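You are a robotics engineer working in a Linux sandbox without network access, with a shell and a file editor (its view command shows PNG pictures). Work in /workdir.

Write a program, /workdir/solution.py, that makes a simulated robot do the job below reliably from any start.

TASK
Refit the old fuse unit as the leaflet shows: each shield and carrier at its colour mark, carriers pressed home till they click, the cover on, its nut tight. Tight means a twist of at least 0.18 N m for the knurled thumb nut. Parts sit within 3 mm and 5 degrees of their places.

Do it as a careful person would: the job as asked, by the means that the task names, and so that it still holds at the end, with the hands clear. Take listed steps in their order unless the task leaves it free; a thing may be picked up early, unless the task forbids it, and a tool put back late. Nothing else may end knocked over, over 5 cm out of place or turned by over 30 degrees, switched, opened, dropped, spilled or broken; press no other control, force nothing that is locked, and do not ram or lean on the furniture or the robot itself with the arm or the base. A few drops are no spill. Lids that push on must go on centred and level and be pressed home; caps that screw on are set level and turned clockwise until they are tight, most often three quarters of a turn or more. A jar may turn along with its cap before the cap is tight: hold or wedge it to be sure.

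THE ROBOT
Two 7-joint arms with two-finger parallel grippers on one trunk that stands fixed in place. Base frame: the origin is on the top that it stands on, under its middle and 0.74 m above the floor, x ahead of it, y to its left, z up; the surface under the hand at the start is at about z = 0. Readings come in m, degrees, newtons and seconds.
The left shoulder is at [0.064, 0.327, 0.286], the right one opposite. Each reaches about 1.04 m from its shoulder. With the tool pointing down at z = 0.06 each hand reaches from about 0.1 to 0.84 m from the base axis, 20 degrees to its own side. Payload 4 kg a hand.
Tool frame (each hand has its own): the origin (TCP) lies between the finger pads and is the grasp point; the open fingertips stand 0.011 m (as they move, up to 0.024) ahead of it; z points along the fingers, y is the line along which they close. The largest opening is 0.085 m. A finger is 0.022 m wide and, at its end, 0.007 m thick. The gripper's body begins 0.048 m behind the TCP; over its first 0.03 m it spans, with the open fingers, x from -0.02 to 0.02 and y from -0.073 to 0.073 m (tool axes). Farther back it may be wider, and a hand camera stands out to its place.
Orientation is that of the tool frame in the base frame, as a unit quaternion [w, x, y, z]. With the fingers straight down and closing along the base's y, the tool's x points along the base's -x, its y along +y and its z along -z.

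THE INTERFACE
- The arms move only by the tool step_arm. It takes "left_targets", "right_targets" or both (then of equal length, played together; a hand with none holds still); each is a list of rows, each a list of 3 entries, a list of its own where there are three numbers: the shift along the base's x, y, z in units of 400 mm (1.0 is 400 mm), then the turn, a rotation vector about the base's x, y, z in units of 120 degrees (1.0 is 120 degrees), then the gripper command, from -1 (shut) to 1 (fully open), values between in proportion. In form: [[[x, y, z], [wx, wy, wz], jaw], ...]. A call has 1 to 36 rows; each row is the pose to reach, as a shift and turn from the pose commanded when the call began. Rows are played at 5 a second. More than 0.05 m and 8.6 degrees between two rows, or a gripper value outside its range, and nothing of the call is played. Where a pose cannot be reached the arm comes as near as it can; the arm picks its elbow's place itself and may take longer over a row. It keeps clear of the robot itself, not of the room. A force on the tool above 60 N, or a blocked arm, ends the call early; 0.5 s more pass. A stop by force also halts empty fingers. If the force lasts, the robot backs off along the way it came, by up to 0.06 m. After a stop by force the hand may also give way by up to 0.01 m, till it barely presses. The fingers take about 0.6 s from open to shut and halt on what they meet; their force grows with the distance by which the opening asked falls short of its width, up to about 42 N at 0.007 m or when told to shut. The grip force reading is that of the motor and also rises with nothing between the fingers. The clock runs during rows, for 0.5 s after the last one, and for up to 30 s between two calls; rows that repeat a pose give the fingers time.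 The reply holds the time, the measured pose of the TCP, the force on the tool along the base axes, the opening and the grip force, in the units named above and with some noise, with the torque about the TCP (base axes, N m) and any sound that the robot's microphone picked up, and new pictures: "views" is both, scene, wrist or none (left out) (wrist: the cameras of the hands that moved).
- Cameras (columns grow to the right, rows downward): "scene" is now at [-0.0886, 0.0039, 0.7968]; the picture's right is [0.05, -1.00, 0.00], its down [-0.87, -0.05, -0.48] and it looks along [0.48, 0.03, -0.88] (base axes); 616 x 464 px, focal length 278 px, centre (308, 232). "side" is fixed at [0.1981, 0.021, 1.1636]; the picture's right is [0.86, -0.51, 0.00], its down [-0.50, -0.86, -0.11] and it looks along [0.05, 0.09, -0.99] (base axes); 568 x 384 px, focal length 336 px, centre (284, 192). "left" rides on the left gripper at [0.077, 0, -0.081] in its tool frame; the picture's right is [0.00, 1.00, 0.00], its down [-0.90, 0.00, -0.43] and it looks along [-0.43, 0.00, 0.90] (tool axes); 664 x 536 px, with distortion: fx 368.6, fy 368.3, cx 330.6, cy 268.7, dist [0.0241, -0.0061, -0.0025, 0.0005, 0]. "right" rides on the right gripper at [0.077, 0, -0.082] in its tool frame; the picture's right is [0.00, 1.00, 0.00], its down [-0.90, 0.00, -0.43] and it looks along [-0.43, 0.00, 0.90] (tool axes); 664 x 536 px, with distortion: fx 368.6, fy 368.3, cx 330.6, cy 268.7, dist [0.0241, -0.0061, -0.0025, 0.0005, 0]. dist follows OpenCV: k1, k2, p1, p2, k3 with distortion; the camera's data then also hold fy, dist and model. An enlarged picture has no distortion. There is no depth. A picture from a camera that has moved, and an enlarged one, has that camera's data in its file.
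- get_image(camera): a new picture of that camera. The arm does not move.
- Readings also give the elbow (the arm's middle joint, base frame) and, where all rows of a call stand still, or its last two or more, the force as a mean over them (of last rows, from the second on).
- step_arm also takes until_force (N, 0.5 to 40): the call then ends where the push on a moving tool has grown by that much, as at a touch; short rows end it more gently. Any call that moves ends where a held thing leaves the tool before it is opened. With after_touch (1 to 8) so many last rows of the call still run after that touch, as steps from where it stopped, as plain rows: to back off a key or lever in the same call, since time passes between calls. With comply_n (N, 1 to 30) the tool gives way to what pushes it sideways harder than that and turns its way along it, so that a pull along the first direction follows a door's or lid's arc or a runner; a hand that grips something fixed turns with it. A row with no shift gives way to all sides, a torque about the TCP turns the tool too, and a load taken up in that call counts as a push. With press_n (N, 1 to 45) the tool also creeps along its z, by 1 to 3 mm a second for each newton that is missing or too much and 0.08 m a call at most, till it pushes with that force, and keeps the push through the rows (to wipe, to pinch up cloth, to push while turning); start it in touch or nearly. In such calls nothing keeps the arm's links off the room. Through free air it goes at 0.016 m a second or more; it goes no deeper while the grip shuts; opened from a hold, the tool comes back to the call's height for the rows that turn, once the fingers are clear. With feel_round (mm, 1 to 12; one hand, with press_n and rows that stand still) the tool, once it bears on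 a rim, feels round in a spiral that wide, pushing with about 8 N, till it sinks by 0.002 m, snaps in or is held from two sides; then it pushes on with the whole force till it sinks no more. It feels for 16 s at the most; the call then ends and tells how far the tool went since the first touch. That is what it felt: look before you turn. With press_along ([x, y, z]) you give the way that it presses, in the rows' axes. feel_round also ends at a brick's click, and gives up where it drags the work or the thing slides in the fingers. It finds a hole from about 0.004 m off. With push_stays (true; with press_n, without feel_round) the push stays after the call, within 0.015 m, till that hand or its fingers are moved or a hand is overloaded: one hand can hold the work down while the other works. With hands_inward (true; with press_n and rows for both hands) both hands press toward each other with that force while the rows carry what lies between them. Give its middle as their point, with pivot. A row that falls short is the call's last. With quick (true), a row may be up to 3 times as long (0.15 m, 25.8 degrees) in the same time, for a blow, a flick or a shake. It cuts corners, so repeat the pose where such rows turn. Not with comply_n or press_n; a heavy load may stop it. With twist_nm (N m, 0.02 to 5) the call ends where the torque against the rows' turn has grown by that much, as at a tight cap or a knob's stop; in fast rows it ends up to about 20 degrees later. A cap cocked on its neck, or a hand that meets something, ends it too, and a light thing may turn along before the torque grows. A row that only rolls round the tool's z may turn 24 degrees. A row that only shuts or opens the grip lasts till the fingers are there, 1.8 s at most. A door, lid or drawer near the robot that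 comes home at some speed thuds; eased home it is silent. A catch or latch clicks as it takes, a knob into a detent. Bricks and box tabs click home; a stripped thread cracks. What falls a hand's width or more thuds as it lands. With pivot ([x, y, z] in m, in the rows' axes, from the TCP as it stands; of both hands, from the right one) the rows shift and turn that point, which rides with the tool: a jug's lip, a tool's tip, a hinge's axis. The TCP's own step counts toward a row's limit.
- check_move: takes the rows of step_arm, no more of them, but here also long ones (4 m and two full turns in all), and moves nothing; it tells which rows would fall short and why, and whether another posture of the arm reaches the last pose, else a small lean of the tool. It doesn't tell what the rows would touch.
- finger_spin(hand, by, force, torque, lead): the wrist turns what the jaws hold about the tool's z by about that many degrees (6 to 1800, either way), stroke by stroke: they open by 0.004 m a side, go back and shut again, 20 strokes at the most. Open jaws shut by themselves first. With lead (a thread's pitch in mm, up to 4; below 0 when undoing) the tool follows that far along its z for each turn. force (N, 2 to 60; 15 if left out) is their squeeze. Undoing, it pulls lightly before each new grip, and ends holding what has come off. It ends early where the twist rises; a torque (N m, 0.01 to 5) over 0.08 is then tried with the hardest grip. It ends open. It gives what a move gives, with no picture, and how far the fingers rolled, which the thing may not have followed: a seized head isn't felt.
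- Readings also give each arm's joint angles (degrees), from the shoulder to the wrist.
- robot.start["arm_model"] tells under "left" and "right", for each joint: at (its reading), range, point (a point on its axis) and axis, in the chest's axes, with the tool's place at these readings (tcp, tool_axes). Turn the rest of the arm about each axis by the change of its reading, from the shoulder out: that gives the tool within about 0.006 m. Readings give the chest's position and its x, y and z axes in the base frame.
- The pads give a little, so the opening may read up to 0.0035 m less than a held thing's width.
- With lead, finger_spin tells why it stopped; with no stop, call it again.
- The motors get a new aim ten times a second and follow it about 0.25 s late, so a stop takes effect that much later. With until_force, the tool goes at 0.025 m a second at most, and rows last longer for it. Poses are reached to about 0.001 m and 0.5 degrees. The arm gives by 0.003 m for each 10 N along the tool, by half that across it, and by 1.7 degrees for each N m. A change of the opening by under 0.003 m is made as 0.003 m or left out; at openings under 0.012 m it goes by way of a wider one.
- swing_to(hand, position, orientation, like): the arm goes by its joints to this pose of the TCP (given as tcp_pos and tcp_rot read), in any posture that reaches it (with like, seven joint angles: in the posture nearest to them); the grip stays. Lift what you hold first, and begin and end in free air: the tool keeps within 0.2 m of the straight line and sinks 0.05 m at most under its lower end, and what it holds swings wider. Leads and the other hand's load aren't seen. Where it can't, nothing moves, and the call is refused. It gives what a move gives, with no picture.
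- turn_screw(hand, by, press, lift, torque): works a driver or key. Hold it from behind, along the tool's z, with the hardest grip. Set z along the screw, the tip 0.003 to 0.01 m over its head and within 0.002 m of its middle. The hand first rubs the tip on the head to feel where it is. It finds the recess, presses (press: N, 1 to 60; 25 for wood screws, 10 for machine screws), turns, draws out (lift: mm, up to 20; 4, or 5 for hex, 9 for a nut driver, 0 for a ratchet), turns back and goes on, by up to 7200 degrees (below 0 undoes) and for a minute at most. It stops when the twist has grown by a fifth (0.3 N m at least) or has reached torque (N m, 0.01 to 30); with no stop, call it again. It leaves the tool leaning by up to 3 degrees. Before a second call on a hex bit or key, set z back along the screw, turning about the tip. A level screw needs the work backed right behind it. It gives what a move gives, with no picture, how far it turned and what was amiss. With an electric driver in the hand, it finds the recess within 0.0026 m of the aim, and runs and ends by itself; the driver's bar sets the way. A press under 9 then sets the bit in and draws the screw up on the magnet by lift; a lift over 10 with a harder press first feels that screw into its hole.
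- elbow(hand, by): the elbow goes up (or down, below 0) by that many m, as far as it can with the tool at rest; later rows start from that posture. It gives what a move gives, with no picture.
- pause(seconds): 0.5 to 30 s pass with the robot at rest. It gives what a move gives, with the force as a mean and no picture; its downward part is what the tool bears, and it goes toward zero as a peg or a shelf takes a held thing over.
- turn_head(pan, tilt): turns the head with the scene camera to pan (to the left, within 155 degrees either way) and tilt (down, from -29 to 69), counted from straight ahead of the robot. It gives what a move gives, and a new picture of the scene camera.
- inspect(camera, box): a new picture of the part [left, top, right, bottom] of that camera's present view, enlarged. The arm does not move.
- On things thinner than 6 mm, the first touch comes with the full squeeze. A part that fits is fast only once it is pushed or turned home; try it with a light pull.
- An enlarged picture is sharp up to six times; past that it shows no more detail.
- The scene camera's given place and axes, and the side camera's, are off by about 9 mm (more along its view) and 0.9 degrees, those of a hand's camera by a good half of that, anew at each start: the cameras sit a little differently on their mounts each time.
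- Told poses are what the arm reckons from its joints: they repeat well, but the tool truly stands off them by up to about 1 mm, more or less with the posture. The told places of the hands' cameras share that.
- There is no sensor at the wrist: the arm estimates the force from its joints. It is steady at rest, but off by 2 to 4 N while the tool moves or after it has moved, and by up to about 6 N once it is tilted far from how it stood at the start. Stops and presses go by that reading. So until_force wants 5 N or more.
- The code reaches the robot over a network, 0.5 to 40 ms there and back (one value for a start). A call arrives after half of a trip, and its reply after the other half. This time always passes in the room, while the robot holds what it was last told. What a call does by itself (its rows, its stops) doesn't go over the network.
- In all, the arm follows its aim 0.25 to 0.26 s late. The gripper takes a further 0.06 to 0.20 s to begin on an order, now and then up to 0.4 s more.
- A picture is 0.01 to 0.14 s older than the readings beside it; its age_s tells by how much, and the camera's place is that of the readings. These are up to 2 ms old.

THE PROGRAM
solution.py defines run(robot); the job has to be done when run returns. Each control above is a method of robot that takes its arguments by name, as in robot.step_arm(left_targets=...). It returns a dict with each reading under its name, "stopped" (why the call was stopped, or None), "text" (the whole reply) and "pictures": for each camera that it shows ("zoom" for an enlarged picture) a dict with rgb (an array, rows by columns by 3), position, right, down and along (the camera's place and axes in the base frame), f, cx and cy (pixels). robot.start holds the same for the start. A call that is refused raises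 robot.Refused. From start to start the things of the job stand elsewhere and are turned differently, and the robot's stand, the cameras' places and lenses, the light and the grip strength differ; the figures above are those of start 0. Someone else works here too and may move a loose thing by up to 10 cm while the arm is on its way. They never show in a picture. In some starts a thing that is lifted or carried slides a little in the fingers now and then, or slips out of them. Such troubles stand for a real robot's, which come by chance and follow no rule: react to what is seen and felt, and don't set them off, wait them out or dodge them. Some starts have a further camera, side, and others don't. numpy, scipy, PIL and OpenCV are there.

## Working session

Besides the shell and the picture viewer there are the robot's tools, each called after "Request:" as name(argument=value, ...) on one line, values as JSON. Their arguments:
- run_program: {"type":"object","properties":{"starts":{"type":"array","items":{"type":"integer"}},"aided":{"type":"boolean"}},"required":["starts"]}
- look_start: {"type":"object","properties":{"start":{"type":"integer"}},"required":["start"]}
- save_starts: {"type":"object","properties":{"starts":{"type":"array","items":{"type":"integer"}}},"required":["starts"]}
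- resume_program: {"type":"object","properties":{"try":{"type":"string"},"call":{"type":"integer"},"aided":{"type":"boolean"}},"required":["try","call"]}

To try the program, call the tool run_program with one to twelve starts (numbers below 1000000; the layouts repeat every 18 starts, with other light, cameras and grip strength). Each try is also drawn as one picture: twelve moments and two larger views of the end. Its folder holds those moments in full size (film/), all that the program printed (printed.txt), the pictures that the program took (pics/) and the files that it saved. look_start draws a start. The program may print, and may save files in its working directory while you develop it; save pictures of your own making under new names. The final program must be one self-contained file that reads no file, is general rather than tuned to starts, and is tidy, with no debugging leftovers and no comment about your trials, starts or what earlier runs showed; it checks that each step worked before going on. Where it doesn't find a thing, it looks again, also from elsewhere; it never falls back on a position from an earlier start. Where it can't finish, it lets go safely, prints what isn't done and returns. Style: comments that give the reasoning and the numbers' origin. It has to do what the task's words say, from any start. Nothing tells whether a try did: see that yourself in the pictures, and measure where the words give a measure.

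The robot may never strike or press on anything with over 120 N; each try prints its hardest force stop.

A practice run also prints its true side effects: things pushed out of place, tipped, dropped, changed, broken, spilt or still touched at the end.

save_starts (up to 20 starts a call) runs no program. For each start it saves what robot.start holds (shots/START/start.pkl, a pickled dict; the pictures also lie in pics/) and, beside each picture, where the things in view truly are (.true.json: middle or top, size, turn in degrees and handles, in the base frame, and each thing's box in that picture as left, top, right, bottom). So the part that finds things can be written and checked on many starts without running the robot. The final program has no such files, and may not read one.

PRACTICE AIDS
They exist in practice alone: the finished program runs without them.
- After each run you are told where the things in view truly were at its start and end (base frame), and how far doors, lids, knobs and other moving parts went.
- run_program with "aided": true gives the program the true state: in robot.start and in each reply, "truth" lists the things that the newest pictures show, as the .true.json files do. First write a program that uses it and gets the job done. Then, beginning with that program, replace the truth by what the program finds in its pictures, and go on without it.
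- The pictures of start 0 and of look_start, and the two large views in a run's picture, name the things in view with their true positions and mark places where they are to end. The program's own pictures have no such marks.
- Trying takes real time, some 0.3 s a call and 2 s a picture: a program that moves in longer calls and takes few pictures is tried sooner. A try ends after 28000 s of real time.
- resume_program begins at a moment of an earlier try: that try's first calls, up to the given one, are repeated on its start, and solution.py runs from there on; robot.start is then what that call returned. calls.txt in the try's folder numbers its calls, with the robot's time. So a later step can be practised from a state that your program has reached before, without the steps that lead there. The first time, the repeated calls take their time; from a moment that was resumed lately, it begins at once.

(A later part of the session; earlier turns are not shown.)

```bash
cd /workdir && cat src/e_find.py src/f_bench.py
```

```text
# ---------------------------------------------------------------------------- finding things

def sight_unit(view, near=None):
    """The unit's rough pose: a cream face with a dark switch at one end, and the table round it."""
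    middle = np.array([0.3, 0, FACE_HEIGHT]) if near is None else near[:3, 3]
    camera, classes = view.top_view(view.classes, middle, *((0.7, 5 * MM) if near is None else (0.33, 2 * MM)))
    coloured = dict.fromkeys(HUES, 1)
    evidence = layers(classes, {CREAM: 1, PALE: 0.2, TEAL: -1}, {BROWN: 1, RED: 1, CREAM: -1, TEAL: -1}, coloured)
    face = Solid(frame((*CASE.pose[:2, 3], 0)), CASE.half * [1, 1, 0])
    patches = [(face.grown(np.array([0.04, 0.04, 0])), (-0.3, 0, 0)), (face, (1, 0, 0)), (SWITCH, (0, 2, 0))]
    patches += [(mark, (0, 0, 3)) for mark in MARKS]
    poses = ([yawed(yaw * DEG, middle) for yaw in range(0, 360, 3)] if near is None
             else [near @ yawed(yaw * DEG) for yaw in np.arange(-4, 4.5, 1)])
    score, pose = best_pose(camera, evidence, patches, poses)
    return pose if score * camera.grain(middle) ** 2 > 0.012 else None    # a third of the face's area


def sight_leaflet(view, classes):
    """The leaflet's pose, by its foot: a white band with the table before it and at both ends."""
    middle = np.array([0.5, 0, 0])
    camera, classes = view.top_view(classes, middle, 0.75, 4 * MM)
    evidence = layers(classes, {TEAL: -1, PALE: 1, CREAM: 0.5})
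    width = LEAFLET_HALF_WIDTH
    patches = [(box((-30, 20), (-width - 30, width + 30), (0, 0)), -0.4), (box((0, 30), (-width, width), (0, 0)), 1)]
    score, pose = best_pose(camera, evidence, patches, [yawed(yaw * DEG, middle) for yaw in range(-40, 41, 2)])
    return pose if score * camera.grain(middle) ** 2 > 0.008 else None    # 0.019 with all of it in view


def own_screens(kind, pose):
    """A thing's own boxes, a little shrunk, as they hide its far edges."""
    return [solid.at(pose).grown(-0.4 * MM) for solid in kind.solids if not solid.cylinder]


def fit_thing(views, kind, pose, spread, screens=()):
    """Refine a thing's pose by its edges: the pose, and the share of the edges that fit."""
    first = int(np.clip(4 * MM / views[0].grain(pose[:3, 3]), 4, 10))
    values, share = fit_edges(views, kind.edges, lambda values: [nudged(pose, values)] * len(views), spread,
                              (first, first, 3, 3), lambda _, at: [*own_screens(kind, at), *screens])
    return nudged(pose, values), share


def coverage(view, evidence, solids):
    """The mean evidence within the solids' outline where there is any, and the share where there is."""
    within = evidence[view.silhouette([solid.grown(-view.grain(solid.pose[:3, 3])) for solid in solids])]
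    whole = cv2.contourArea(view.hull(solids[0].corners))
    known = np.count_nonzero(within)
    return within.sum() / max(known, 1), min(known / max(0.8 * whole, 1), 1)


def blobs(mask):
    """The patches of a mask, without the thin fringes that mixed colours leave along edges."""
    mask = cv2.morphologyEx(mask.astype(np.uint8), cv2.MORPH_OPEN, np.ones((4, 4), np.uint8))
    count, labels, stats, middles = cv2.connectedComponentsWithStats(mask)
    return [(stats[index, cv2.CC_STAT_AREA], middles[index], max(stats[index, 2:4]))
            for index in np.argsort(-stats[:, cv2.CC_STAT_AREA]) if index]


def sight_large(view, classes, kind, known):
    """The cover or the holder, if enough of it shows. Its last known pose is tried first."""
    own, likely = (BROWN, {PALE: 0.2, CREAM: 0.2, WOOD: 0.2}) if kind is COVER else (WOOD, {BROWN: 0.2})
    table = {TEAL: -1, own: 1, **likely}
    evidence = layers(classes, table)[..., 0]
    height = kind.half[2]
    starts = [] if known is None else [known.pose]
    for area, middle, _ in blobs(classes == own)[:2]:
        place = view.ground(middle, height)
        if area * view.grain(place) ** 2 > 0.004:
            camera, seen = view.top_view(classes, place, 0.27, 2.5 * MM)
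            patches = [(kind.solids[0].grown(8 * MM), -0.5), (kind.solids[0], 1)]
            pose = best_pose(camera, layers(seen, table), patches,
                             [yawed(yaw * DEG, place) for yaw in range(0, 180, 5)])[1]
            starts.append(best_pose(camera, layers(seen, table), patches,
                                    [pose @ yawed(yaw * DEG) for yaw in range(-3, 4)])[1])
    for start in starts:
        pose, share = fit_thing([view], kind, start, spread_of((5, 5, 0.5), (0.1, 0.1, 3)))
        filled, shown = coverage(view, evidence, placed(kind.solids, pose))
        if filled > 0.6 and share > 0.35 and shown > (0.15 if known and start is known.pose else 0.5):
            return Thing(kind, "", pose, share * shown, view.grain(pose[:3, 3]))
    return None


def explain_blob(view, classes, hue, middle, extent, levels, lies):
    """The part, lying in one of these ways, that best accounts for a patch of colour."""
    own = (PALE, CREAM) if hue == PALE else (hue,)
    body = {TEAL: -1, WOOD: -1, CREAM: -1, **dict.fromkeys(own, 1)}
    blade = {TEAL: -0.5, YELLOW: 1, WOOD: 0.5, BROWN: 0.5}
    centre = view.ground(middle, 20 * MM)
    camera, seen = view.top_view(classes, centre, extent * view.grain(centre) / 2 + 45 * MM, 1.5 * MM)
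    evidence = layers(seen, body, blade)
    guesses = []
    for kind, rest in lies:
        # A ring round the body counts against more of the same colour. The drawing gains half
        # a pixel all round, so the body is drawn that much smaller.
        patches = [(kind.solids[0].grown(3 * MM), (-0.5, 0)), *((solid, (0, 1)) for solid in kind.solids[1:]),
                   (kind.solids[0].grown(-0.6 * MM), (1, 0))]
        lopsided = kind is CARRIER and (rest is ON_SIDE or rest is ON_END)
        yaws = [0] if kind is NUT and rest is FLAT else range(0, 360 if lopsided else 180, 12)
        for level in levels(kind, rest, middle):
            place = view.ground(middle, kind.resting(rest, 0, 0, level)[2, 3])
            poses = [kind.resting(yawed(yaw * DEG) @ rest, *place[:2], level) for yaw in yaws]
            guesses.append((*best_pose(camera, evidence, patches, poses), kind))
    found = []
    evidence = layers(classes, body)[..., 0]
    for score, pose, kind in sorted(guesses, key=lambda guess: -guess[0])[:4]:
        pose, share = fit_thing([view], kind, pose, spread_of((3, 3, 0.3), (0.3, 0.3, 8)))
        solid = kind.solids[0].at(pose)
        filled, shown = coverage(view, evidence, [solid])
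        lead = score / max(guess[0] for guess in guesses)
        if filled > 0.6 and shown > 0.5 and score > 0:
            found.append(Thing(kind, HUES.get(hue), pose, share * filled * lead * min(shown / 0.9, 1),
                               view.grain(pose[:3, 3])))
    return max(found, key=lambda thing: thing.match, default=None)


def shade_of(view, thing):
    """The log brightness of a part's upper face over that of the table round it."""
    solid = thing.kind.solids[0].at(thing.pose)
    corners = solid.grown(-2 * MM).corners
    top = np.zeros(view.size[::-1], np.uint8)
    fill(top, view.hull(corners[np.argsort(corners[:, 2])[len(corners) // 2:]]), 1)
    table = view.silhouette([solid.grown(45 * MM)]) & (view.classes == TEAL)
    light = view.tints[..., 2]
    return (np.percentile(light[top > 0], 70) if top.any() else 0) - (np.percentile(light[table], 70) if table.any() else 0)


def sight_parts(view, classes, levels):
    """The shields, carriers and nut in a view. What is found is wiped out of `classes`."""
    things = []
    # Yellow comes last, when the brass blades of the other carriers have been wiped out.
    for hue in (RED, GREEN, BLUE, PALE, YELLOW):
        kinds = (SHIELD, CARRIER, NUT) if hue == YELLOW else (SHIELD, CARRIER)
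        lies = [(kind, rest) for kind in kinds for rest in kind.rests]
        usual = [(kind, rest) for kind, rest in lies if rest is FLAT or (kind is CARRIER and rest is ON_SIDE)]
        # Two parts of one class may run together in one patch, hence the second pass.
        for _ in range(2):
            count = len(things)
            for area, middle, extent in blobs(classes == hue):
                grain = view.grain(view.ground(middle, 20 * MM))
                if not (300 * MM * MM < area * grain ** 2 and extent * grain < 0.17):
                    continue
                thing = explain_blob(view, classes, hue, middle, extent, levels, usual)
                if thing is None or thing.match < 0.6:
                    thing = explain_blob(view, classes, hue, middle, extent, levels, lies)
                if thing is not None and thing.match > 0.3:
                    if hue == PALE:
                        thing.colour = "white" if shade_of(view, thing) > 0.2 else "grey"
                    thing.colour = "" if thing.kind is NUT else thing.colour
                    classes[view.silhouette(thing.solids(2.5 * MM))] = UNKNOWN
                    things.append(thing)
            if len(things) == count:
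                break
    return things


# ---------------------------------------------------------------------------- the workplace

CELL = 10 * MM
# Tints of the six colour marks, as View.tints gives them.
MARK_TINTS = {"white": (0.26, 0, 0.45), "grey": (0.24, 0.08, -0.1), "red": (1.4, -0.1, -1.1),
              "green": (-0.5, -0.5, -0.15), "blue": (-0.8, 0.65, -0.5), "yellow": (0.42, -1.2, 0.25)}


class Bench:
    """All that has been seen of the table, and of the things on it."""

    def __init__(self, arms):
        self.arms = arms
        self.unit = self.leaflet = None
        self.things = []
        # A grid over the table: which cells belong to it, and which were seen to be bare.
        x, y = np.meshgrid(np.arange(-0.1, 0.76, CELL), np.arange(-1.1, 1.1, CELL), indexing="ij")
        self.cells = np.dstack([x, y, np.zeros_like(x)])
        self.table = np.ones(x.shape, bool)
        self.bare = np.zeros(x.shape, bool)

    def known(self, kind, colour=""):
        """The best sighting of a thing, or None."""
        return max((thing for thing in self.things if (thing.kind, thing.colour) == (kind, colour)),
                   key=lambda thing: (thing.seated, thing.match), default=None)

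    def forget(self, thing):
        self.things = [other for other in self.things if other is not thing]

    def shift(self, change):
        """Move all that is known, once the true place of the unit shows that it was seen amiss."""
        self.unit, self.leaflet = change @ self.unit, change @ self.leaflet
        self.cells = carried(change, self.cells)
        for thing in self.things:
            thing.pose = change @ thing.pose

    def fixtures(self):
        """The mast, the arms' feet, the unit and the leaflet, each with a margin for its place."""
        solids = placed(MAST + [solid for arm in self.arms for solid in arm.chain.foot], frame(), 4 * MM)
        if self.leaflet is None:
            # Before the first look: nothing is taller than the stud, but for the leaflet at the back.
            return solids + [box((0, 720), (-900, 900), (0, 110)), box((390, 720), (-900, 900), (0, 270))]
        return solids + placed(UNIT_SOLIDS, self.unit) + placed(LEAFLET_SOLIDS, self.leaflet, 15 * MM)

    def obstacles(self, arm, others, but=None):
        """What an arm must keep clear of, with the other arm in the posture `others`."""
        other, = (each for each in self.arms if each is not arm)
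        things = [solid for thing in self.things if thing is not but
                  for solid in thing.solids(0 if thing.seated else 1 * MM)]
        return ([TABLE, WALL] + self.fixtures() + things
                + placed(other.chain.solids(others, FULL_OPENING), frame(), 25 * MM))

    def footprint(self, solids):
        """The cells under the solids."""
        mask = np.zeros(self.bare.shape, np.uint8)
        origin = self.cells[0, 0]
        axes = np.array([self.cells[0, 1] - origin, self.cells[1, 0] - origin]) / CELL ** 2
        for solid in solids:
            fill(mask, cv2.convexHull(np.float32((solid.corners - origin) @ axes.T))[:, 0], 1)
        return mask > 0

    def standing(self):
        """The cells on which something is known to stand."""
        low = [solid for solid in self.fixtures() if solid.corners[:, 2].min() < 0.05]
        return self.footprint(low + [solid for thing in self.things for solid in thing.solids()])

    def free_spots(self, room):
        """Places with so much bare table all round, and the room that each really has."""
        free = CELL * cv2.distanceTransform((self.bare & ~self.standing()).astype(np.uint8), cv2.DIST_L2, 5)
        spots, free = self.cells[::4, ::4], free[::4, ::4]
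        return spots[free > room], free[free > room]

    def outline_table(self, view):
        """Take the table's extent from a view of all of it: the hull of its larger teal patches."""
        teal = cv2.morphologyEx(view.sample(view.classes == TEAL, self.cells).astype(np.uint8),
                                cv2.MORPH_OPEN, np.ones((7, 7), np.uint8))
        if teal.any():
            fill(teal, cv2.convexHull(cv2.findNonZero(teal))[:, 0], 1)
            self.table = teal > 0

    def cleaned(self, view):
        """The view's colour classes without what could be mistaken for a loose thing."""
        classes = view.classes.copy()
        on_table = np.zeros(classes.shape, np.uint8)
        columns, rows = cv2.convexHull(cv2.findNonZero(self.table.astype(np.uint8)))[:, 0].T
        fill(on_table, view.hull(self.cells[rows, columns]), 1)
        robot = placed(MAST, frame(), 8 * MM) + [solid for arm in self.arms for solid in
                                                 arm.chain.foot + arm.chain.solids(arm.posture, arm.opening)]
        leaflet = [] if self.leaflet is None else placed(LEAFLET_SOLIDS, self.leaflet, 6 * MM)
        classes[(view.silhouette(robot + leaflet) | (on_table == 0)) & (classes != TEAL)] = UNKNOWN
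        classes[view.silhouette(placed([CASE, BOARD], self.unit, 6 * MM)) & np.isin(classes, (WOOD, BROWN))] = CREAM
        hidden = placed([SWITCH, LEVER, STUD, *MARKS], self.unit, 2 * MM)
        hidden += [solid for thing in self.things if thing.seated for solid in thing.solids(2 * MM)]
        hidden += [solid.grown(1.5 * MM) for arm in self.arms for solid in arm.hand_solids()]
        classes[view.silhouette(hidden)] = UNKNOWN
        return classes

    def levels(self, view, kind, rest, pixel):
        """The levels on which a part that shows at this pixel may stand."""
        upright = kind is CARRIER and rest is FLAT
        # Besides on a top: a shield in a pocket; blades in the slots of a shield or of the holder.
        in_unit = [-4] if kind is SHIELD and rest is FLAT else [-10, -4, 8] if upright else [8]
        supports = [(CASE.at(self.unit), [0, *in_unit])]
        supports += [(thing.solids()[0], [-18, 0] if upright and thing.kind is HOLDER else [0])
                     for thing in self.things if thing.kind in (HOLDER, COVER)]
        levels, on_table = [], True
        for solid, offsets in supports:
            top = solid.corners[:, 2].max()
            beyond = solid.grown(UP).distance(view.ground(pixel, top + 10 * MM))
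            if beyond < 8 * MM:
                levels += [top + offset * MM for offset in offsets]
            on_table &= beyond > -22 * MM
        return levels + [0] * bool(on_table)

    def study(self, view):
        """Bring the list of things up to date with a view. Gives the things found in it."""
        classes = self.cleaned(view)
        self.bare |= view.sample(classes == TEAL, self.cells) & self.table
        evidence = classes.copy()
        large = [sight_large(view, classes, kind, self.known(kind)) for kind in (HOLDER, COVER)
                 if not (self.known(kind) and self.known(kind).seated)]
        found = self.merge(view, evidence, [thing for thing in large if thing], (HOLDER, COVER))
        if self.known(COVER):
            # The cover's sheen is pale, and would pass for a grey part.
            classes[view.silhouette(self.known(COVER).solids(3 * MM)) & np.isin(classes, (PALE, CREAM))] = WOOD
        small = sight_parts(view, classes, lambda *where: self.levels(view, *where))
        return found + self.merge(view, evidence, small, (SHIELD, CARRIER, NUT))

    def merge(self, view, classes, found, kinds):
        """Weigh new sightings against old ones of these kinds; drop what is seen to be gone."""
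        fresh = list(found)
        for old in [thing for thing in self.things if thing.kind in kinds and not thing.seated]:
            own = hue_of(old)
            table = {**dict.fromkeys((TEAL, WOOD, CREAM), -1), own: 1, **({CREAM: 0} if own == PALE else {})}
            filled, shown = coverage(view, layers(classes, table)[..., 0], old.solids()[:1])
            rivals = [new for new in fresh if hue_of(new) == own and (
                old.kind in (HOLDER, COVER) or np.linalg.norm(new.place - old.place) < 20 * MM)]
            if shown > 0.4 and filled < 0.2 or any(new.trust > 0.7 * old.trust for new in rivals):
                self.forget(old)
            else:
                fresh = [new for new in fresh if new not in rivals]
        self.things += fresh
        return found

    def screens(self):
        """What may hide the unit's edges or a part's."""
        return (placed([STUD, SWITCH, LEVER], self.unit, 1 * MM)
                + [solid.grown(1.5 * MM) for arm in self.arms for solid in arm.hand_solids()])

    def unit_screens(self):
        return self.screens() + [solid for thing in self.things for solid in thing.solids(1 * MM)]

    def measure_unit(self, view):
        """The unit's pose as this view has it, which takes in the small errors of the arm's posture."""
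        screens = self.unit_screens()
        values, share = fit_edges([view], UNIT_EDGES, lambda values: [nudged(self.unit, values)],
                                  spread_of((1.5, 1.5, 0.7), (0.15, 0.15, 0.3)), (6, 4, 3), lambda *_: screens)
        if share < 0.4:
            raise Setback("the unit cannot be made out")
        return nudged(self.unit, values)

    def read_marks(self, views):
        """The colours of the six ways: the one-to-one match with the marks' tints."""
        costs = np.zeros((len(MARKS), len(MARK_TINTS)))
        for view, (row, mark) in itertools.product(views, enumerate(MARKS)):
            inner = mark.at(self.unit).grown(np.array([-3, -2.5, 0]) * MM)
            if view.inside(view.pixels(inner.corners)).all():
                tint = np.median(view.tints[view.silhouette([inner])], 0)
                costs[row] += np.linalg.norm(np.array(list(MARK_TINTS.values())) - tint, axis=1)
        return [list(MARK_TINTS)[column] for column in linear_sum_assignment(costs)[1]]


def hue_of(thing):
    """The colour class of a thing's body."""
    by_kind = {HOLDER: WOOD, COVER: BROWN, NUT: YELLOW}
    return by_kind.get(thing.kind) or {name: hue for hue, name in HUES.items()}.get(thing.colour, PALE)
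```

```bash
cd /workdir && cat src/g_plan.py; cat build.py dv.py t3.py plan_all.sh
```

```text
# ---------------------------------------------------------------------------- planning

RISE = 80 * MM       # the hand comes down to a part or a seat, and leaves it, over this height
HALF_TURN = yawed(math.pi)


@dataclass(eq=False)
class Grip:
    """A way to hold a part."""
    pose: np.ndarray     # of the part, in the tool frame
    width: float         # between the pads
    lean: float          # of the hand, as the part is taken
    by_ends: bool        # along its y, as it must be held to be fitted


@dataclass(eq=False)
class Move:
    """A part's way from where it lies to a seat or to a free spot."""
    arm: Arm
    grip: Grip
    opening: float       # of the fingers as they come down
    pick: np.ndarray     # the posture over the part
    goal: np.ndarray     # the part's pose when it is let go
    drop: np.ndarray     # the posture over the goal
    final: bool          # the goal is its seat


def turns_left(kind, pose):
    """How many quarter turns a part needs to stand upright."""
    up = pose[2, 2]
    return 0 if up > 0.7 or (kind.reversible and up < -0.7) else 2 if up < -0.7 else 1


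def squared(pose):
    """The pose with the axis that is nearest to upright made truly so."""
    nearest = np.argmax(np.abs(pose[2, :3]))
    axis = pose[:3, nearest] * np.sign(pose[2, nearest])
    turn = Rotation.align_vectors(UP, axis)[0].as_rotvec()
    return nudged(pose, np.append(np.zeros(3), turn))


def grips_of(thing):
    """Ways to hold a part as it lies: by two opposite upright faces, the hand leaning sideways."""
    kind = thing.kind
    vertical = np.argmax(np.abs(thing.pose[2, :3]))
    up = np.eye(3)[vertical] * np.sign(thing.pose[2, vertical])
    closings = [np.eye(3)[axis] for axis in range(3) if axis != vertical and kind.half[axis] < 38 * MM]
    if kind is NUT:
        # On its rim the nut is taken by its faces; lying flat, across any diameter.
        closings = [UP] if vertical != 2 else [np.append(way, 0) for way in circle(12)[:6]]
        up = up if vertical == 2 else thing.pose[2, :3]
    floor = (kind.corners @ up).min()
    for closing, lean in itertools.product(closings, range(-70, 71, 10)):
        side, angle = np.cross(up, closing) * (1 if lean >= 0 else -1), abs(lean) * DEG
        width = 2 * (kind.half[0] if kind is NUT and vertical == 2 else np.abs(closing) @ kind.half)
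        by_ends = kind is NUT or closing[1] == 1
        # The pad's lowest corner stays 3.5 mm over the ground. As the hand leans, that corner
        # moves in under the part's middle, so that the pad keeps covering the face.
        depth = min(-floor - 3.5 * MM, kind.grip_depth + 8 * MM * math.sin(2 * angle))
        corner = -depth * up - PAD_HALF_WIDTH * math.cos(2 * angle) * side
        approach = side * math.sin(angle) - up * math.cos(angle)
        across = side * math.cos(angle) + up * math.sin(angle)
        tcp = corner + PAD_HALF_WIDTH * across - tip_reach(width) * approach
        for camera_side in (across, -across):
            yield Grip(inverse(frame_of(tcp, camera_side, approach)), width, angle, by_ends)


class Planner:
    """Chooses the arm, the grip and the postures for a part's next move."""

    def __init__(self, bench):
        self.bench = bench
        # An idle arm waits out at its own side, where it hides least from the head camera.
        self.parked = {}
        for arm in bench.arms:
            outward = np.sign(arm.chain.shoulder[1])
            postures = arm.chain.postures(frame_of((0.07, outward * 0.7, 0.34), (0, outward, 0), -UP))
            self.parked[arm] = postures[np.argmin(np.abs(postures).sum(1))]

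    def other(self, arm):
        return next(each for each in self.bench.arms if each is not arm)

    def obstacles(self, arm, but=None):
        return self.bench.obstacles(arm, self.parked[self.other(arm)], but)

    def delay(self, arm, postures):
        """The effort to bring an arm to postures, with that of parking the other arm first."""
        other = self.other(arm)
        return effort(arm.posture, postures) + effort(other.posture, self.parked[other])

    def picks(self, arm, thing, grip):
        """The widest opening with which the fingers get round a part, and the postures over it."""
        tool = thing.pose @ inverse(grip.pose)
        solids = self.obstacles(arm, but=thing)
        if gaps(balls_at(hand_balls(grip.width), tool[None]), solids).min() > 1.5 * MM:
            for spare in (22 * MM, 14 * MM, 8 * MM):
                opening = min(grip.width + spare, FULL_OPENING)
                postures = arm.reach(tool, RISE, hand_balls(opening), solids + thing.solids())
                if len(postures):
                    return opening, postures
        return 0, []

    def drops(self, arm, thing, grip, goal, final):
        """The postures from which a held part can be lowered to a goal and let go."""
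        # The fingertips go right down to the unit's face, so the unit itself doesn't count there.
        solids = [solid for solid in self.obstacles(arm, but=thing)
                  if not (final and solid.corners[:, 2].max() < FACE_HEIGHT + 10 * MM)]
        return arm.reach(goal @ inverse(grip.pose), RISE, hand_balls(min(grip.width + 8 * MM, FULL_OPENING)), solids)

    def cheapest(self, arm, picks, drops):
        costs = self.delay(arm, picks)[:, None] + effort(picks[:, None], drops[None])
        pick, drop = np.unravel_index(np.argmin(costs), costs.shape)
        return costs.min(), picks[pick], drops[drop]

    def direct(self, thing, seat):
        """The cheapest move straight to the seat, or None."""
        if turns_left(thing.kind, thing.pose):
            return None
        moves = []
        # A part fits either way round and a reversible one either way up; the nut, at any turn.
        seat = seat @ OVER if thing.pose[2, 2] < 0 else seat
        for arm, grip in itertools.product(self.bench.arms, grips_of(thing)):
            opening, picks = self.picks(arm, thing, grip) if grip.by_ends and grip.lean == 0 else (0, [])
            for goal in (seat, seat @ HALF_TURN) if len(picks) else ():
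                drops = self.drops(arm, thing, grip, goal, True)
                if len(drops):
                    cost, pick, drop = self.cheapest(arm, picks, drops)
                    moves.append((cost - 20 * opening, Move(arm, grip, opening, pick, goal, drop, True)))
        return min(moves, key=lambda move: move[0])[1] if moves else None

    def stances(self, thing, grip):
        """How a held part can be stood down: as it is, or a quarter turn about the closing line."""
        tool = squared(thing.pose) @ inverse(grip.pose)
        for quarter in (-1, 0, 1):
            turned = tool @ frame(turn=(0, quarter * math.pi / 2, 0))
            lean = math.acos(np.clip(-turned[2, 2], -1, 1))
            if lean < 71 * DEG:
                yield turns_left(thing.kind, turned @ grip.pose), lean, turned @ grip.pose

    def spot_for(self, arm, thing, grip, stance, picks, seat):
        """A free spot for a part so turned, from which it can go on; with the two postures."""
        spots, room = self.bench.free_spots(np.linalg.norm(thing.kind.half[:2]) + 25 * MM)

        def awkward(points, each):
            """How far places lie outside the ring, 0.28 to 0.62 m from its foot, that suits an arm."""
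            span = np.linalg.norm((points - each.chain.shoulder)[..., :2], axis=-1)
            return np.maximum(np.abs(span - 0.45) - 0.17, 0)

        taker = min((arm, self.other(arm)), key=lambda each: max(awkward(seat[:3, 3], each), 0.05))
        # Best is a spot on the way, with room round it, that suits both arms and isn't by the mast.
        costs = (np.linalg.norm(spots - thing.place, axis=1) + np.linalg.norm(spots - seat[:3, 3], axis=1) / 2
                 + 5 * np.maximum(0.11 - room, 0) + 4 * awkward(spots, arm) + 10 * awkward(spots, taker)
                 + 5 * np.maximum(0.13 - spots[:, 0], 0))
        load = hand_balls(grip.width, placed(thing.kind.solids, grip.pose))
        for spot in spots[np.argsort(costs)][:20]:
            options = []
            for yaw in range(0, 360, 30):
                goal = thing.kind.resting(yawed(yaw * DEG) @ stance, *spot[:2], 0)
                drops = self.drops(arm, thing, grip, goal, False)
                if len(drops):
                    options.append((*self.cheapest(arm, picks, drops), goal))
            for _, pick, drop, goal in sorted(options, key=lambda option: option[0])[:2]:
                if ((turns_left(thing.kind, goal) or self.leads_on(thing, goal, seat))
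                        and arm.route(pick, drop, load, self.obstacles(arm, but=thing))):
                    return pick, goal, drop
        return None

    def leads_on(self, thing, pose, seat):
        """Whether the part could go straight to its seat if it stood in this pose."""
        present, thing.pose = thing.pose, pose
        try:
            return self.direct(thing, seat) is not None
        finally:
            thing.pose = present

    def staging(self, thing, seat):
        """A move to a free spot that leaves the part as nearly upright as can be."""
        options = [(left, max(grip.lean, lean) + 0.5 * (not grip.by_ends) + self.delay(arm, arm.posture) / 8,
                    arm, grip, stance)
                   for grip in grips_of(thing) for left, lean, stance in self.stances(thing, grip)
                   for arm in self.bench.arms if left <= turns_left(thing.kind, thing.pose)]
        failures = 0
        for _, _, arm, grip, stance in sorted(options, key=lambda option: option[:2]):
            opening, picks = self.picks(arm, thing, grip)
            found = len(picks) and self.spot_for(arm, thing, grip, stance, picks, seat)
            if found:
                return Move(arm, grip, opening, *found, False)
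            failures += bool(len(picks))
            if failures > 8:
                break
        return None

    def next_move(self, thing, seat):
        move = self.direct(thing, seat) or self.staging(thing, seat)
        if move is None:
            raise Setback(f"no way to take the {thing}")
        return move

    def viewpoint(self, arm, target, distance, yaw, lean=0.0):
        """Postures in which the hand's camera sees a target from so far, above the fingers.

        Yaw is the camera's side of the hand. The target shows 14 degrees off the tool's axis,
        in the middle of the part of the picture that the fingers leave free.
        """
        tool = frame_of(target, (math.cos(yaw), math.sin(yaw), 0), -UP) @ frame(turn=(0, lean, 0))
        ahead = arm.mount[:3, 3] + distance * np.array([-math.sin(14 * DEG), 0, math.cos(14 * DEG)])
        return arm.reach(tool @ frame(-ahead), 0, arm.balls(), placed(self.obstacles(arm), frame(), 10 * MM))
import glob,sys
# usage: build.py [dev.py]  -> solution.py (modules, then optional dev overrides)
src=''.join(open(f).read() for f in sorted(glob.glob('/workdir/src/*.py')))
open('/workdir/prog.py','w').write(src)
open('/workdir/solution.py','w').write(src+''.join('\n\n'+open(f).read() for f in sys.argv[1:]))
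# offline helpers
import pickle,json,glob,numpy as np,cv2,subprocess,time,sys
subprocess.run(['python3','-c',"import glob;open('/workdir/prog.py','w').write(''.join(open(f).read() for f in sorted(glob.glob('/workdir/src/*.py'))))"])
from prog import *
np.set_printoptions(precision=2,suppress=True,linewidth=200)
def load(p): return pickle.load(open(p,'rb'))
def shot(s): return load(f'/workdir/shots/{s}/start.pkl')
PAL=np.array([(0,0,0),(90,140,140),(255,255,255),(255,200,255),(230,150,70),(90,50,20),(255,0,0),(255,255,0),(0,200,0),(0,0,255)],np.uint8)
def bgr(v): return np.clip(v.image,0,255).astype(np.uint8)[:,:,::-1].copy()
def cls(c): return PAL[c][:,:,::-1].copy()
def sheet(ims,cols,out='v/a.png',sc=1):
    H=max(i.shape[0] for i in ims); W=max(i.shape[1] for i in ims)
    T=np.zeros((H*((len(ims)+cols-1)//cols),W*cols,3),np.uint8)
    for k,i in enumerate(ims): T[k//cols*H:k//cols*H+i.shape[0],k%cols*W:k%cols*W+i.shape[1]]=i
    if sc!=1: T=cv2.resize(T,None,fx=sc,fy=sc,interpolation=cv2.INTER_AREA if sc<1 else cv2.INTER_CUBIC)
    cv2.imwrite(out,T)
def truth(s):
    th={}
    for f in sorted(glob.glob(f'/workdir/shots/{s%18}/pics/*.true.json')+glob.glob(f'/workdir/shots/{s%18+18}/pics/*.true.json')):
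        for t in json.load(open(f))['things']: th.setdefault((t['name'],tuple(np.round(t['centre'],3))),t)
    return list(th.values())
def truth(s):
    th={}
    for f in sorted(glob.glob(f'/workdir/shots/{s}/pics/*.true.json')):
        for t in json.load(open(f))['things']: th.setdefault((t['name'],tuple(np.round(t['centre'],3))),t)
    return list(th.values())
from dv import *
class R:
    Refused=KeyError
UY={0:.0755,1:.1755,2:-.1245,3:.0755,4:.1755,5:-.2245,6:-.0245,7:-.1245,8:.1755,9:.2755,10:-.1245,11:-.2245,12:-.1245,13:-.1245,14:.1755,15:-.2245,16:-.0245,17:.0755}
def setup(s):
    r=R(); r.start=shot(s); arms=[Arm(r,h) for h in ('left','right')]; b=Bench(arms)
    b.unit=yawed(-90*DEG,(.2955,UY[s%18],.042)); T=truth(s if s%18!=7 else 25)
    b.table=(b.cells[...,0]>-.08)&(b.cells[...,0]<.72)&(np.abs(b.cells[...,1]-UY[s%18])<.75); b.bare=b.table.copy()
    for t in T:
        n=t['name']; y=t['yaw']*DEG
        if 'leaf' in n: b.leaflet=yawed(y+90*DEG,(*t['centre'][:2],0))@frame((-.0965,0,0)); continue
        k={'fuse shield':SHIELD,'fuse carrier':CARRIER,'fuse cover':COVER,'carrier holder':HOLDER}.get(n,NUT)
        P=yawed(y,t['centre'])
        if k is CARRIER: P=(P@ON_SIDE if t['tilt']>45 else P)@frame((0,0,.009))
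        if k is COVER: P[2,3]=.0215
        b.things.append(Thing(k,'',P,1))
    return b,Planner(b)
if __name__=='__main__':
  for s in map(int,sys.argv[1:]):
    b,p=setup(s); out=[]; TT=0
    for a in b.arms: a.posture=p.parked[a]; a.pose=a.chain.forward(a.posture)[0][0]
    for k in (SHIELD,CARRIER,COVER,NUT):
        for i,t in enumerate([t for t in b.things if t.kind is k]):
            seat=b.unit@frame((WAYS[i]*MM if k in (SHIELD,CARRIER) else 0,0,k.seat_height)); o=k.name[:2]+':'
            for n in range(4):
                t0=time.time()
                try: m=p.next_move(t,seat)
                except Setback as e: o+=' FAIL%s'%t.place[:2]; break
                a=m.arm; tool=t.pose@inverse(m.grip.pose); lean=round(math.acos(min(1,-tool[2,2]))/DEG)
                ot=p.other(a); ot.posture=p.parked[ot]; ot.pose=ot.chain.forward(ot.posture)[0][0]
                r1=a.route(a.posture,m.pick,hand_balls(.085),p.obstacles(a)) or []; r2=a.route(m.pick,m.drop,hand_balls(m.grip.width,placed(k.solids,m.grip.pose)),p.obstacles(a,t)) or []
                for q in r1+r2: TT+=np.abs(q-a.posture).max()/DEG/20+1; a.posture=q
                a.posture=m.drop; a.pose=a.chain.forward(a.posture)[0][0]
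                o+=a.side[0].upper()+('' if m.final else f'(lean{lean} w{m.grip.width*1000:.0f} to{m.goal[0,3]:.2f},{m.goal[1,3]:.2f})')+('' if 0<len(r1)<3 and 0<len(r2)<3 else f'[via{len(r1)}{len(r2)}]')+(f'<o{(m.opening-m.grip.width)*1000:.0f}>' if m.opening-m.grip.width<.02 and k is not COVER else '')+(f'{{{time.time()-t0:.0f}s}}' if time.time()-t0>4 else '')
                t.pose=m.goal
                if m.final: t.seated=True; break
            out.append(o)
    print(s,round(TT),' '.join(out),flush=True)
(timeout 550 python3 t3.py 0 1 2 3 4 5 6 7 8 > v/p1.txt 2>&1 & sleep 1; timeout 550 python3 t3.py 9 10 11 12 13 14 15 16 17 > v/p2.txt 2>&1; wait); cat v/p1.txt v/p2.txt | sed 's/sh://g; s/ca://g; s/lean/l/g; s/ to0\./ ./g; s/ w48//g' | cut -c1-420
```

View /workdir/start0/pics/000_scene.png

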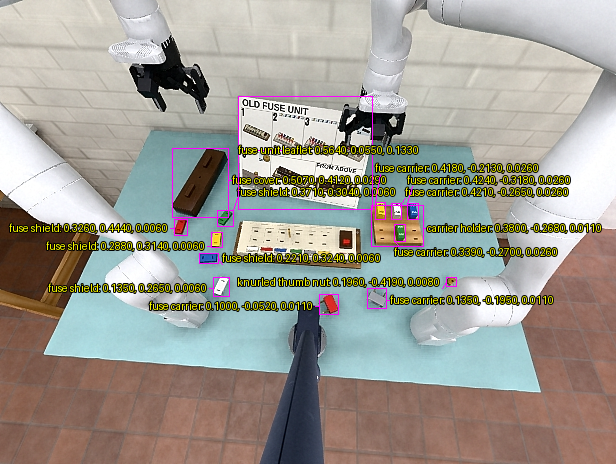

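```bash
cd /workdir && cat exlib.py ex5.py ex6.py ex7.py | head -190; df -h /workdir | tail -1; ls runs/007_start0 runs/007_start0/pics | head -60
```

```text
class X:
    def __init__(s,robot):
        np.set_printoptions(precision=2,suppress=True,linewidth=200)
        s.r=robot; s.b=Bot(robot); s.C={h:Chain(START if 'arm_model' not in robot.start else robot.start,h) for h in ('left','right')}
    def go(s,h,p,R):
        p=np.array(p); Q=s.C[h].ik(p,R)
        cost=np.abs(Q[:,2])*0.5+np.abs(Q[:,4])*0.5+(np.abs(Q[:,6])>2.9)*3
        q=Q[np.argmin(cost)]
        s.b.last=s.r.swing_to(hand=h,position=list(map(float,p)),orientation=R2q(R),like=list(map(float,np.degrees(q))))
    def snap(s,h,name,box=None):
        r=s.r.get_image(camera=h) if box is None else s.r.inspect(camera=h,box=box); r['pose']=s.b.pose(h); r['width']=s.b.last[h+'_gripper_width']; s.b.save(name,r)
    def extra(s):
        keys=[k for k in s.b.last if k not in s.r.start]
        return [l for l in s.b.last['text'].split('\n') if not l.startswith(('left_','right_','time_s','chest','head','left joints','right joints'))],[k for k in keys if 'mean' not in k and 'allow' not in k]
    def rep(s,h,tag):
        print(tag,s.b.pose(h)[0]*1000,s.b.last[h+'_ft_force'],'w',s.b.last[h+'_gripper_width'],s.b.last[h+'_grip_force'],'t',s.b.last['time_s'],*s.extra())
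    def step(s,h,d,n=1,hold=0,w=(0,0,0),**kw):
        d=np.array(d)/1000; w=np.array(w)
        s.b.last=s.r.step_arm(**{h+'_targets':[[list(d*min(1,(i+1)/n)/.4),list(w*min(1,(i+1)/n)/120),s.b.jaw[h]] for i in range(n+hold)]},**kw)
    def jaw(s,h,w):
        s.b.jaw[h]=w/42.5-1; s.step(h,[0,0,0],hold=2)
def run(robot):
    x=X(robot); h='left'
    x.go('right',[0.35,-0.4,0.33],rz(-90)@DOWN)
    R=rz(95)@DOWN
    x.go(h,[0.288,0.314,0.3],R); x.go(h,[0.288,0.314,0.0945],R); x.jaw(h,66); x.snap(h,'pre')
    x.step(h,[0,0,-68],n=4,hold=1); x.rep(h,'down'); x.jaw(h,0); x.rep(h,'grip'); x.snap(h,'grip')
    x.step(h,[0,0,130],n=4); x.rep(h,'lift'); x.snap(h,'lift')
    R=rz(90)@DOWN; P=np.array([0.2955,-0.033,0.0265+0.042+0.003])
    x.go(h,P+[0,0,0.08],R); x.step(h,[0,0,-80],n=4,hold=2); x.snap(h,'hover'); x.rep(h,'hover')
    for ax in (0,1):
      for o in (0,-0.6,0.6,-1.2,1.2,-1.8,1.8,-2.5,2.5):
        d=np.zeros(3); d[ax]=o
        x.step(h,d,hold=1); a=x.b.pose(h)[0]
        x.step(h,[0,0,-7],n=4,hold=1); print(ax,o,'from',(a-P)*1000,'to',(x.b.pose(h)[0]-P)*1000,x.b.last['left_ft_force'],x.b.last['left_torque'])
        x.step(h,[0,0,7],n=1); x.step(h,-d)
    x.step(h,[1.5,1.5,-2],hold=1)
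    x.step(h,[0,0,0],hold=5,press_n=8,feel_round=3); x.rep(h,'feel'); x.snap(h,'felt')
    x.step(h,[0,0,1],hold=1); x.jaw(h,62); x.step(h,[0,0,50],n=3); x.snap(h,'after')
    x.step(h,[0,0,100],n=3); x.go(h,[0.3,0.5,0.3],R)
    h='right'; R=rz(-87)@DOWN
    x.go(h,[0.418,-0.213,0.3],R); x.go(h,[0.418,-0.213,0.12],R); x.jaw(h,62); x.snap(h,'cpre')
    x.step(h,[0,0,-70],n=4,hold=1); x.rep(h,'down'); x.jaw(h,0); x.rep(h,'grip'); x.snap(h,'cgrip')
    x.step(h,[0,0,20],n=4); x.rep(h,'lift');x.step(h,[0,0,110],n=4); x.snap(h,'clift')
    R=rz(-90)@DOWN; P=np.array([0.2955,-0.033,0.046+0.048+0.003])
    x.go(h,P+[0,0,0.08],R); x.step(h,[0,0,-80],n=4,hold=2); x.snap(h,'chover'); x.rep(h,'hover')
    for ax in (0,1):
      for o in (0,-0.6,0.6,-1.2,1.2,-1.8,1.8,-2.5,2.5):
        d=np.zeros(3); d[ax]=o
        x.step(h,d,hold=1); a=x.b.pose(h)[0]
        x.step(h,[0,0,-8],n=4,hold=1); print(ax,o,'from',(a-P)*1000,'to',(x.b.pose(h)[0]-P)*1000,x.b.last['right_ft_force'],x.b.last['right_torque'])
        x.step(h,[0,0,8],n=1); x.step(h,-d)
    x.step(h,[0,0,-2],hold=1)
    x.step(h,[0,0,0],hold=5,press_n=8,feel_round=3); x.rep(h,'feel'); x.snap(h,'cfelt')
    for i in range(14):
        x.step(h,[0,0,-1.5],hold=1); x.rep(h,'push')
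        if x.b.last['right_ft_force'][2]>45: break
    x.snap(h,'chome')
def run(robot):
    x=X(robot); h='left'
    x.go('right',[0.35,-0.4,0.33],rz(-90)@DOWN)
    R=rz(168)@DOWN
    x.go(h,[0.507,0.412,0.3],R); x.go(h,[0.507,0.412,0.13],R); x.snap(h,'pre')
    x.step(h,[0,0,-92],n=5,hold=1); x.rep(h,'down'); x.jaw(h,0); x.rep(h,'grip'); x.snap(h,'grip')
    x.step(h,[0,0,130],n=4,hold=2); x.rep(h,'lift'); x.snap(h,'lift')
    x.go(h,[0.3,0.4,0.2],R)
    R=rz(90)@DOWN; P=np.array([0.2955,0.0755,0.038+0.042+0.014])
    x.go(h,[0.3,0.38,0.2],R)
    x.go(h,P+[0,0,0.08],R); x.snap(h,'high'); x.step(h,[0,0,-80],n=4,hold=2); x.snap(h,'hover'); x.rep(h,'hover')
    for ax in (0,1):
      for o in (0,-1,1,-2,2):
        d=np.zeros(3); d[ax]=o
        x.step(h,d,hold=1); a=x.b.pose(h)[0]
        x.step(h,[0,0,-17],n=5,hold=1,until_force=6); e=x.b.pose(h)[0]; print(ax,o,'from',(a-P)*1000,'to',(e-P)*1000,x.b.last['left_ft_force'],x.b.last['left_torque'])
        x.step(h,[0,0,(P-e)[2]*1000],n=1); x.step(h,(P-x.b.pose(h)[0])*1000)
    x.step(h,[0,0,-20],n=5,hold=1,until_force=8); x.rep(h,'set'); x.snap(h,'set')
    x.jaw(h,85); x.step(h,[0,0,60],n=3); x.snap(h,'after')
    x.step(h,[0,0,100],n=3); x.go(h,[0.3,0.5,0.3],R)
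    h='right'; R=rz(-33)@ry(20)@rz(180)@DOWN
    N=np.array([0.196,-0.419,0.0075]); G=N-0.0218*R[:,2]
    x.go(h,G-0.08*R[:,2]+[0.05,-0.03,0.1],R); x.go(h,G-0.07*R[:,2],R); x.jaw(h,45); x.snap(h,'npre')
    x.step(h,70*R[:,2],n=4,hold=1); x.rep(h,'down'); x.jaw(h,0); x.rep(h,'grip')
    x.step(h,[0,0,50],n=4); x.go(h,G+[0.08,-0.06,0.05],R); x.step(h,[0,0,-50],n=3,hold=1); x.jaw(h,45); x.step(h,[0,0,70],n=3)
    N=N+[0.08,-0.06,0]; R=rz(-90)@DOWN
    x.go(h,N+[0,0,0.09],R); x.snap(h,'npre2'); x.step(h,[0,0,-71],n=4,hold=1); x.jaw(h,0); x.rep(h,'grip'); 
    x.step(h,[0,0,170],n=5); x.snap(h,'nlift')
    P=np.array([0.2955,0.0755,0.0265+0.093+0.005])
    x.go(h,P+[0,0,0.06],R); x.snap(h,'nhigh'); x.step(h,[0,0,-60],n=4,hold=2); x.snap(h,'nhover'); x.rep(h,'hover')
    for ax in (0,1):
      for o in (0,-1,1,-2,2,-3,3):
        d=np.zeros(3); d[ax]=o
        x.step(h,d,hold=1); a=x.b.pose(h)[0]
        x.step(h,[0,0,-15],n=5,hold=1,until_force=6); e=x.b.pose(h)[0]; print(ax,o,'from',(a-P)*1000,'to',(e-P)*1000,x.b.last['right_ft_force'],x.b.last['right_torque'],x.extra())
        x.step(h,[0,0,(P-e)[2]*1000],n=1); x.step(h,(P-x.b.pose(h)[0])*1000)
    x.step(h,[0,0,-15],n=5,hold=1,until_force=6); x.rep(h,'set'); x.snap(h,'nset')
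    for i in range(3):
        x.b.last=robot.finger_spin(hand=h,by=1080,force=15,torque=0.25,lead=1); x.rep(h,'spin'); print(x.b.last['right_torque']); x.snap(h,f'nspin{i}')
    x.b.jaw[h]=0.1; x.step(h,[0,0,60],n=3); x.snap(h,'nend')
def run(robot):
    np.set_printoptions(precision=2,suppress=True,linewidth=200)
    x=X.__new__(X); x.r=robot; x.b=Bot(robot); h='right'
    x.b.last=robot.pause(seconds=0.5)
    def yaw(): R=x.b.pose(h)[1]; return np.degrees(np.arctan2(R[1,0],R[0,0]))
    x.b.jaw[h]=-0.15
    for i in range(3):
        x.step(h,[0,0,0],w=(0,0,-2),hold=2); print('free',round(yaw(),1),x.b.last['right_torque'],x.b.last['right_joint angles'][6])
    x.jaw(h,0); print('grip',round(yaw(),1),x.b.last['right_torque'])
    for i in range(30):
        x.step(h,[0,0,0],w=(0,0,-2 if i<15 else -5),hold=2); print(i,round(yaw(),1),x.b.last['right_torque'],x.extra()[0])
/dev/vda        252G  1.8G   80G   3% /
runs/007_start0:
after.pkl
after_left.png
calls.txt
film
film.png
grip.pkl
grip_left.png
high.pkl
high_left.png
hover.pkl
hover_left.png
lift.pkl
lift_left.png
nend.pkl
nend_right.png
nhigh.pkl
nhigh_right.png
nhover.pkl
nhover_right.png
nlift.pkl
nlift_right.png
npre.pkl
npre2.pkl
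npre2_right.png
npre_right.png
nset.pkl
nset_right.png
nspin0.pkl
nspin0_right.png
nspin1.pkl
nspin1_right.png
nspin2.pkl
nspin2_right.png
pics
pre.pkl
pre_left.png
printed.txt
set.pkl
set_left.png
solution.py

runs/007_start0/pics:
000_left.json
000_left.png
000_right.json
000_right.png
000_scene.json
000_scene.png
000_side.json
000_side.png
005_left.json
005_left.png
009_left.json
009_left.png
011_left.json
011_left.png
016_left.json
016_left.png
019_left.json
```

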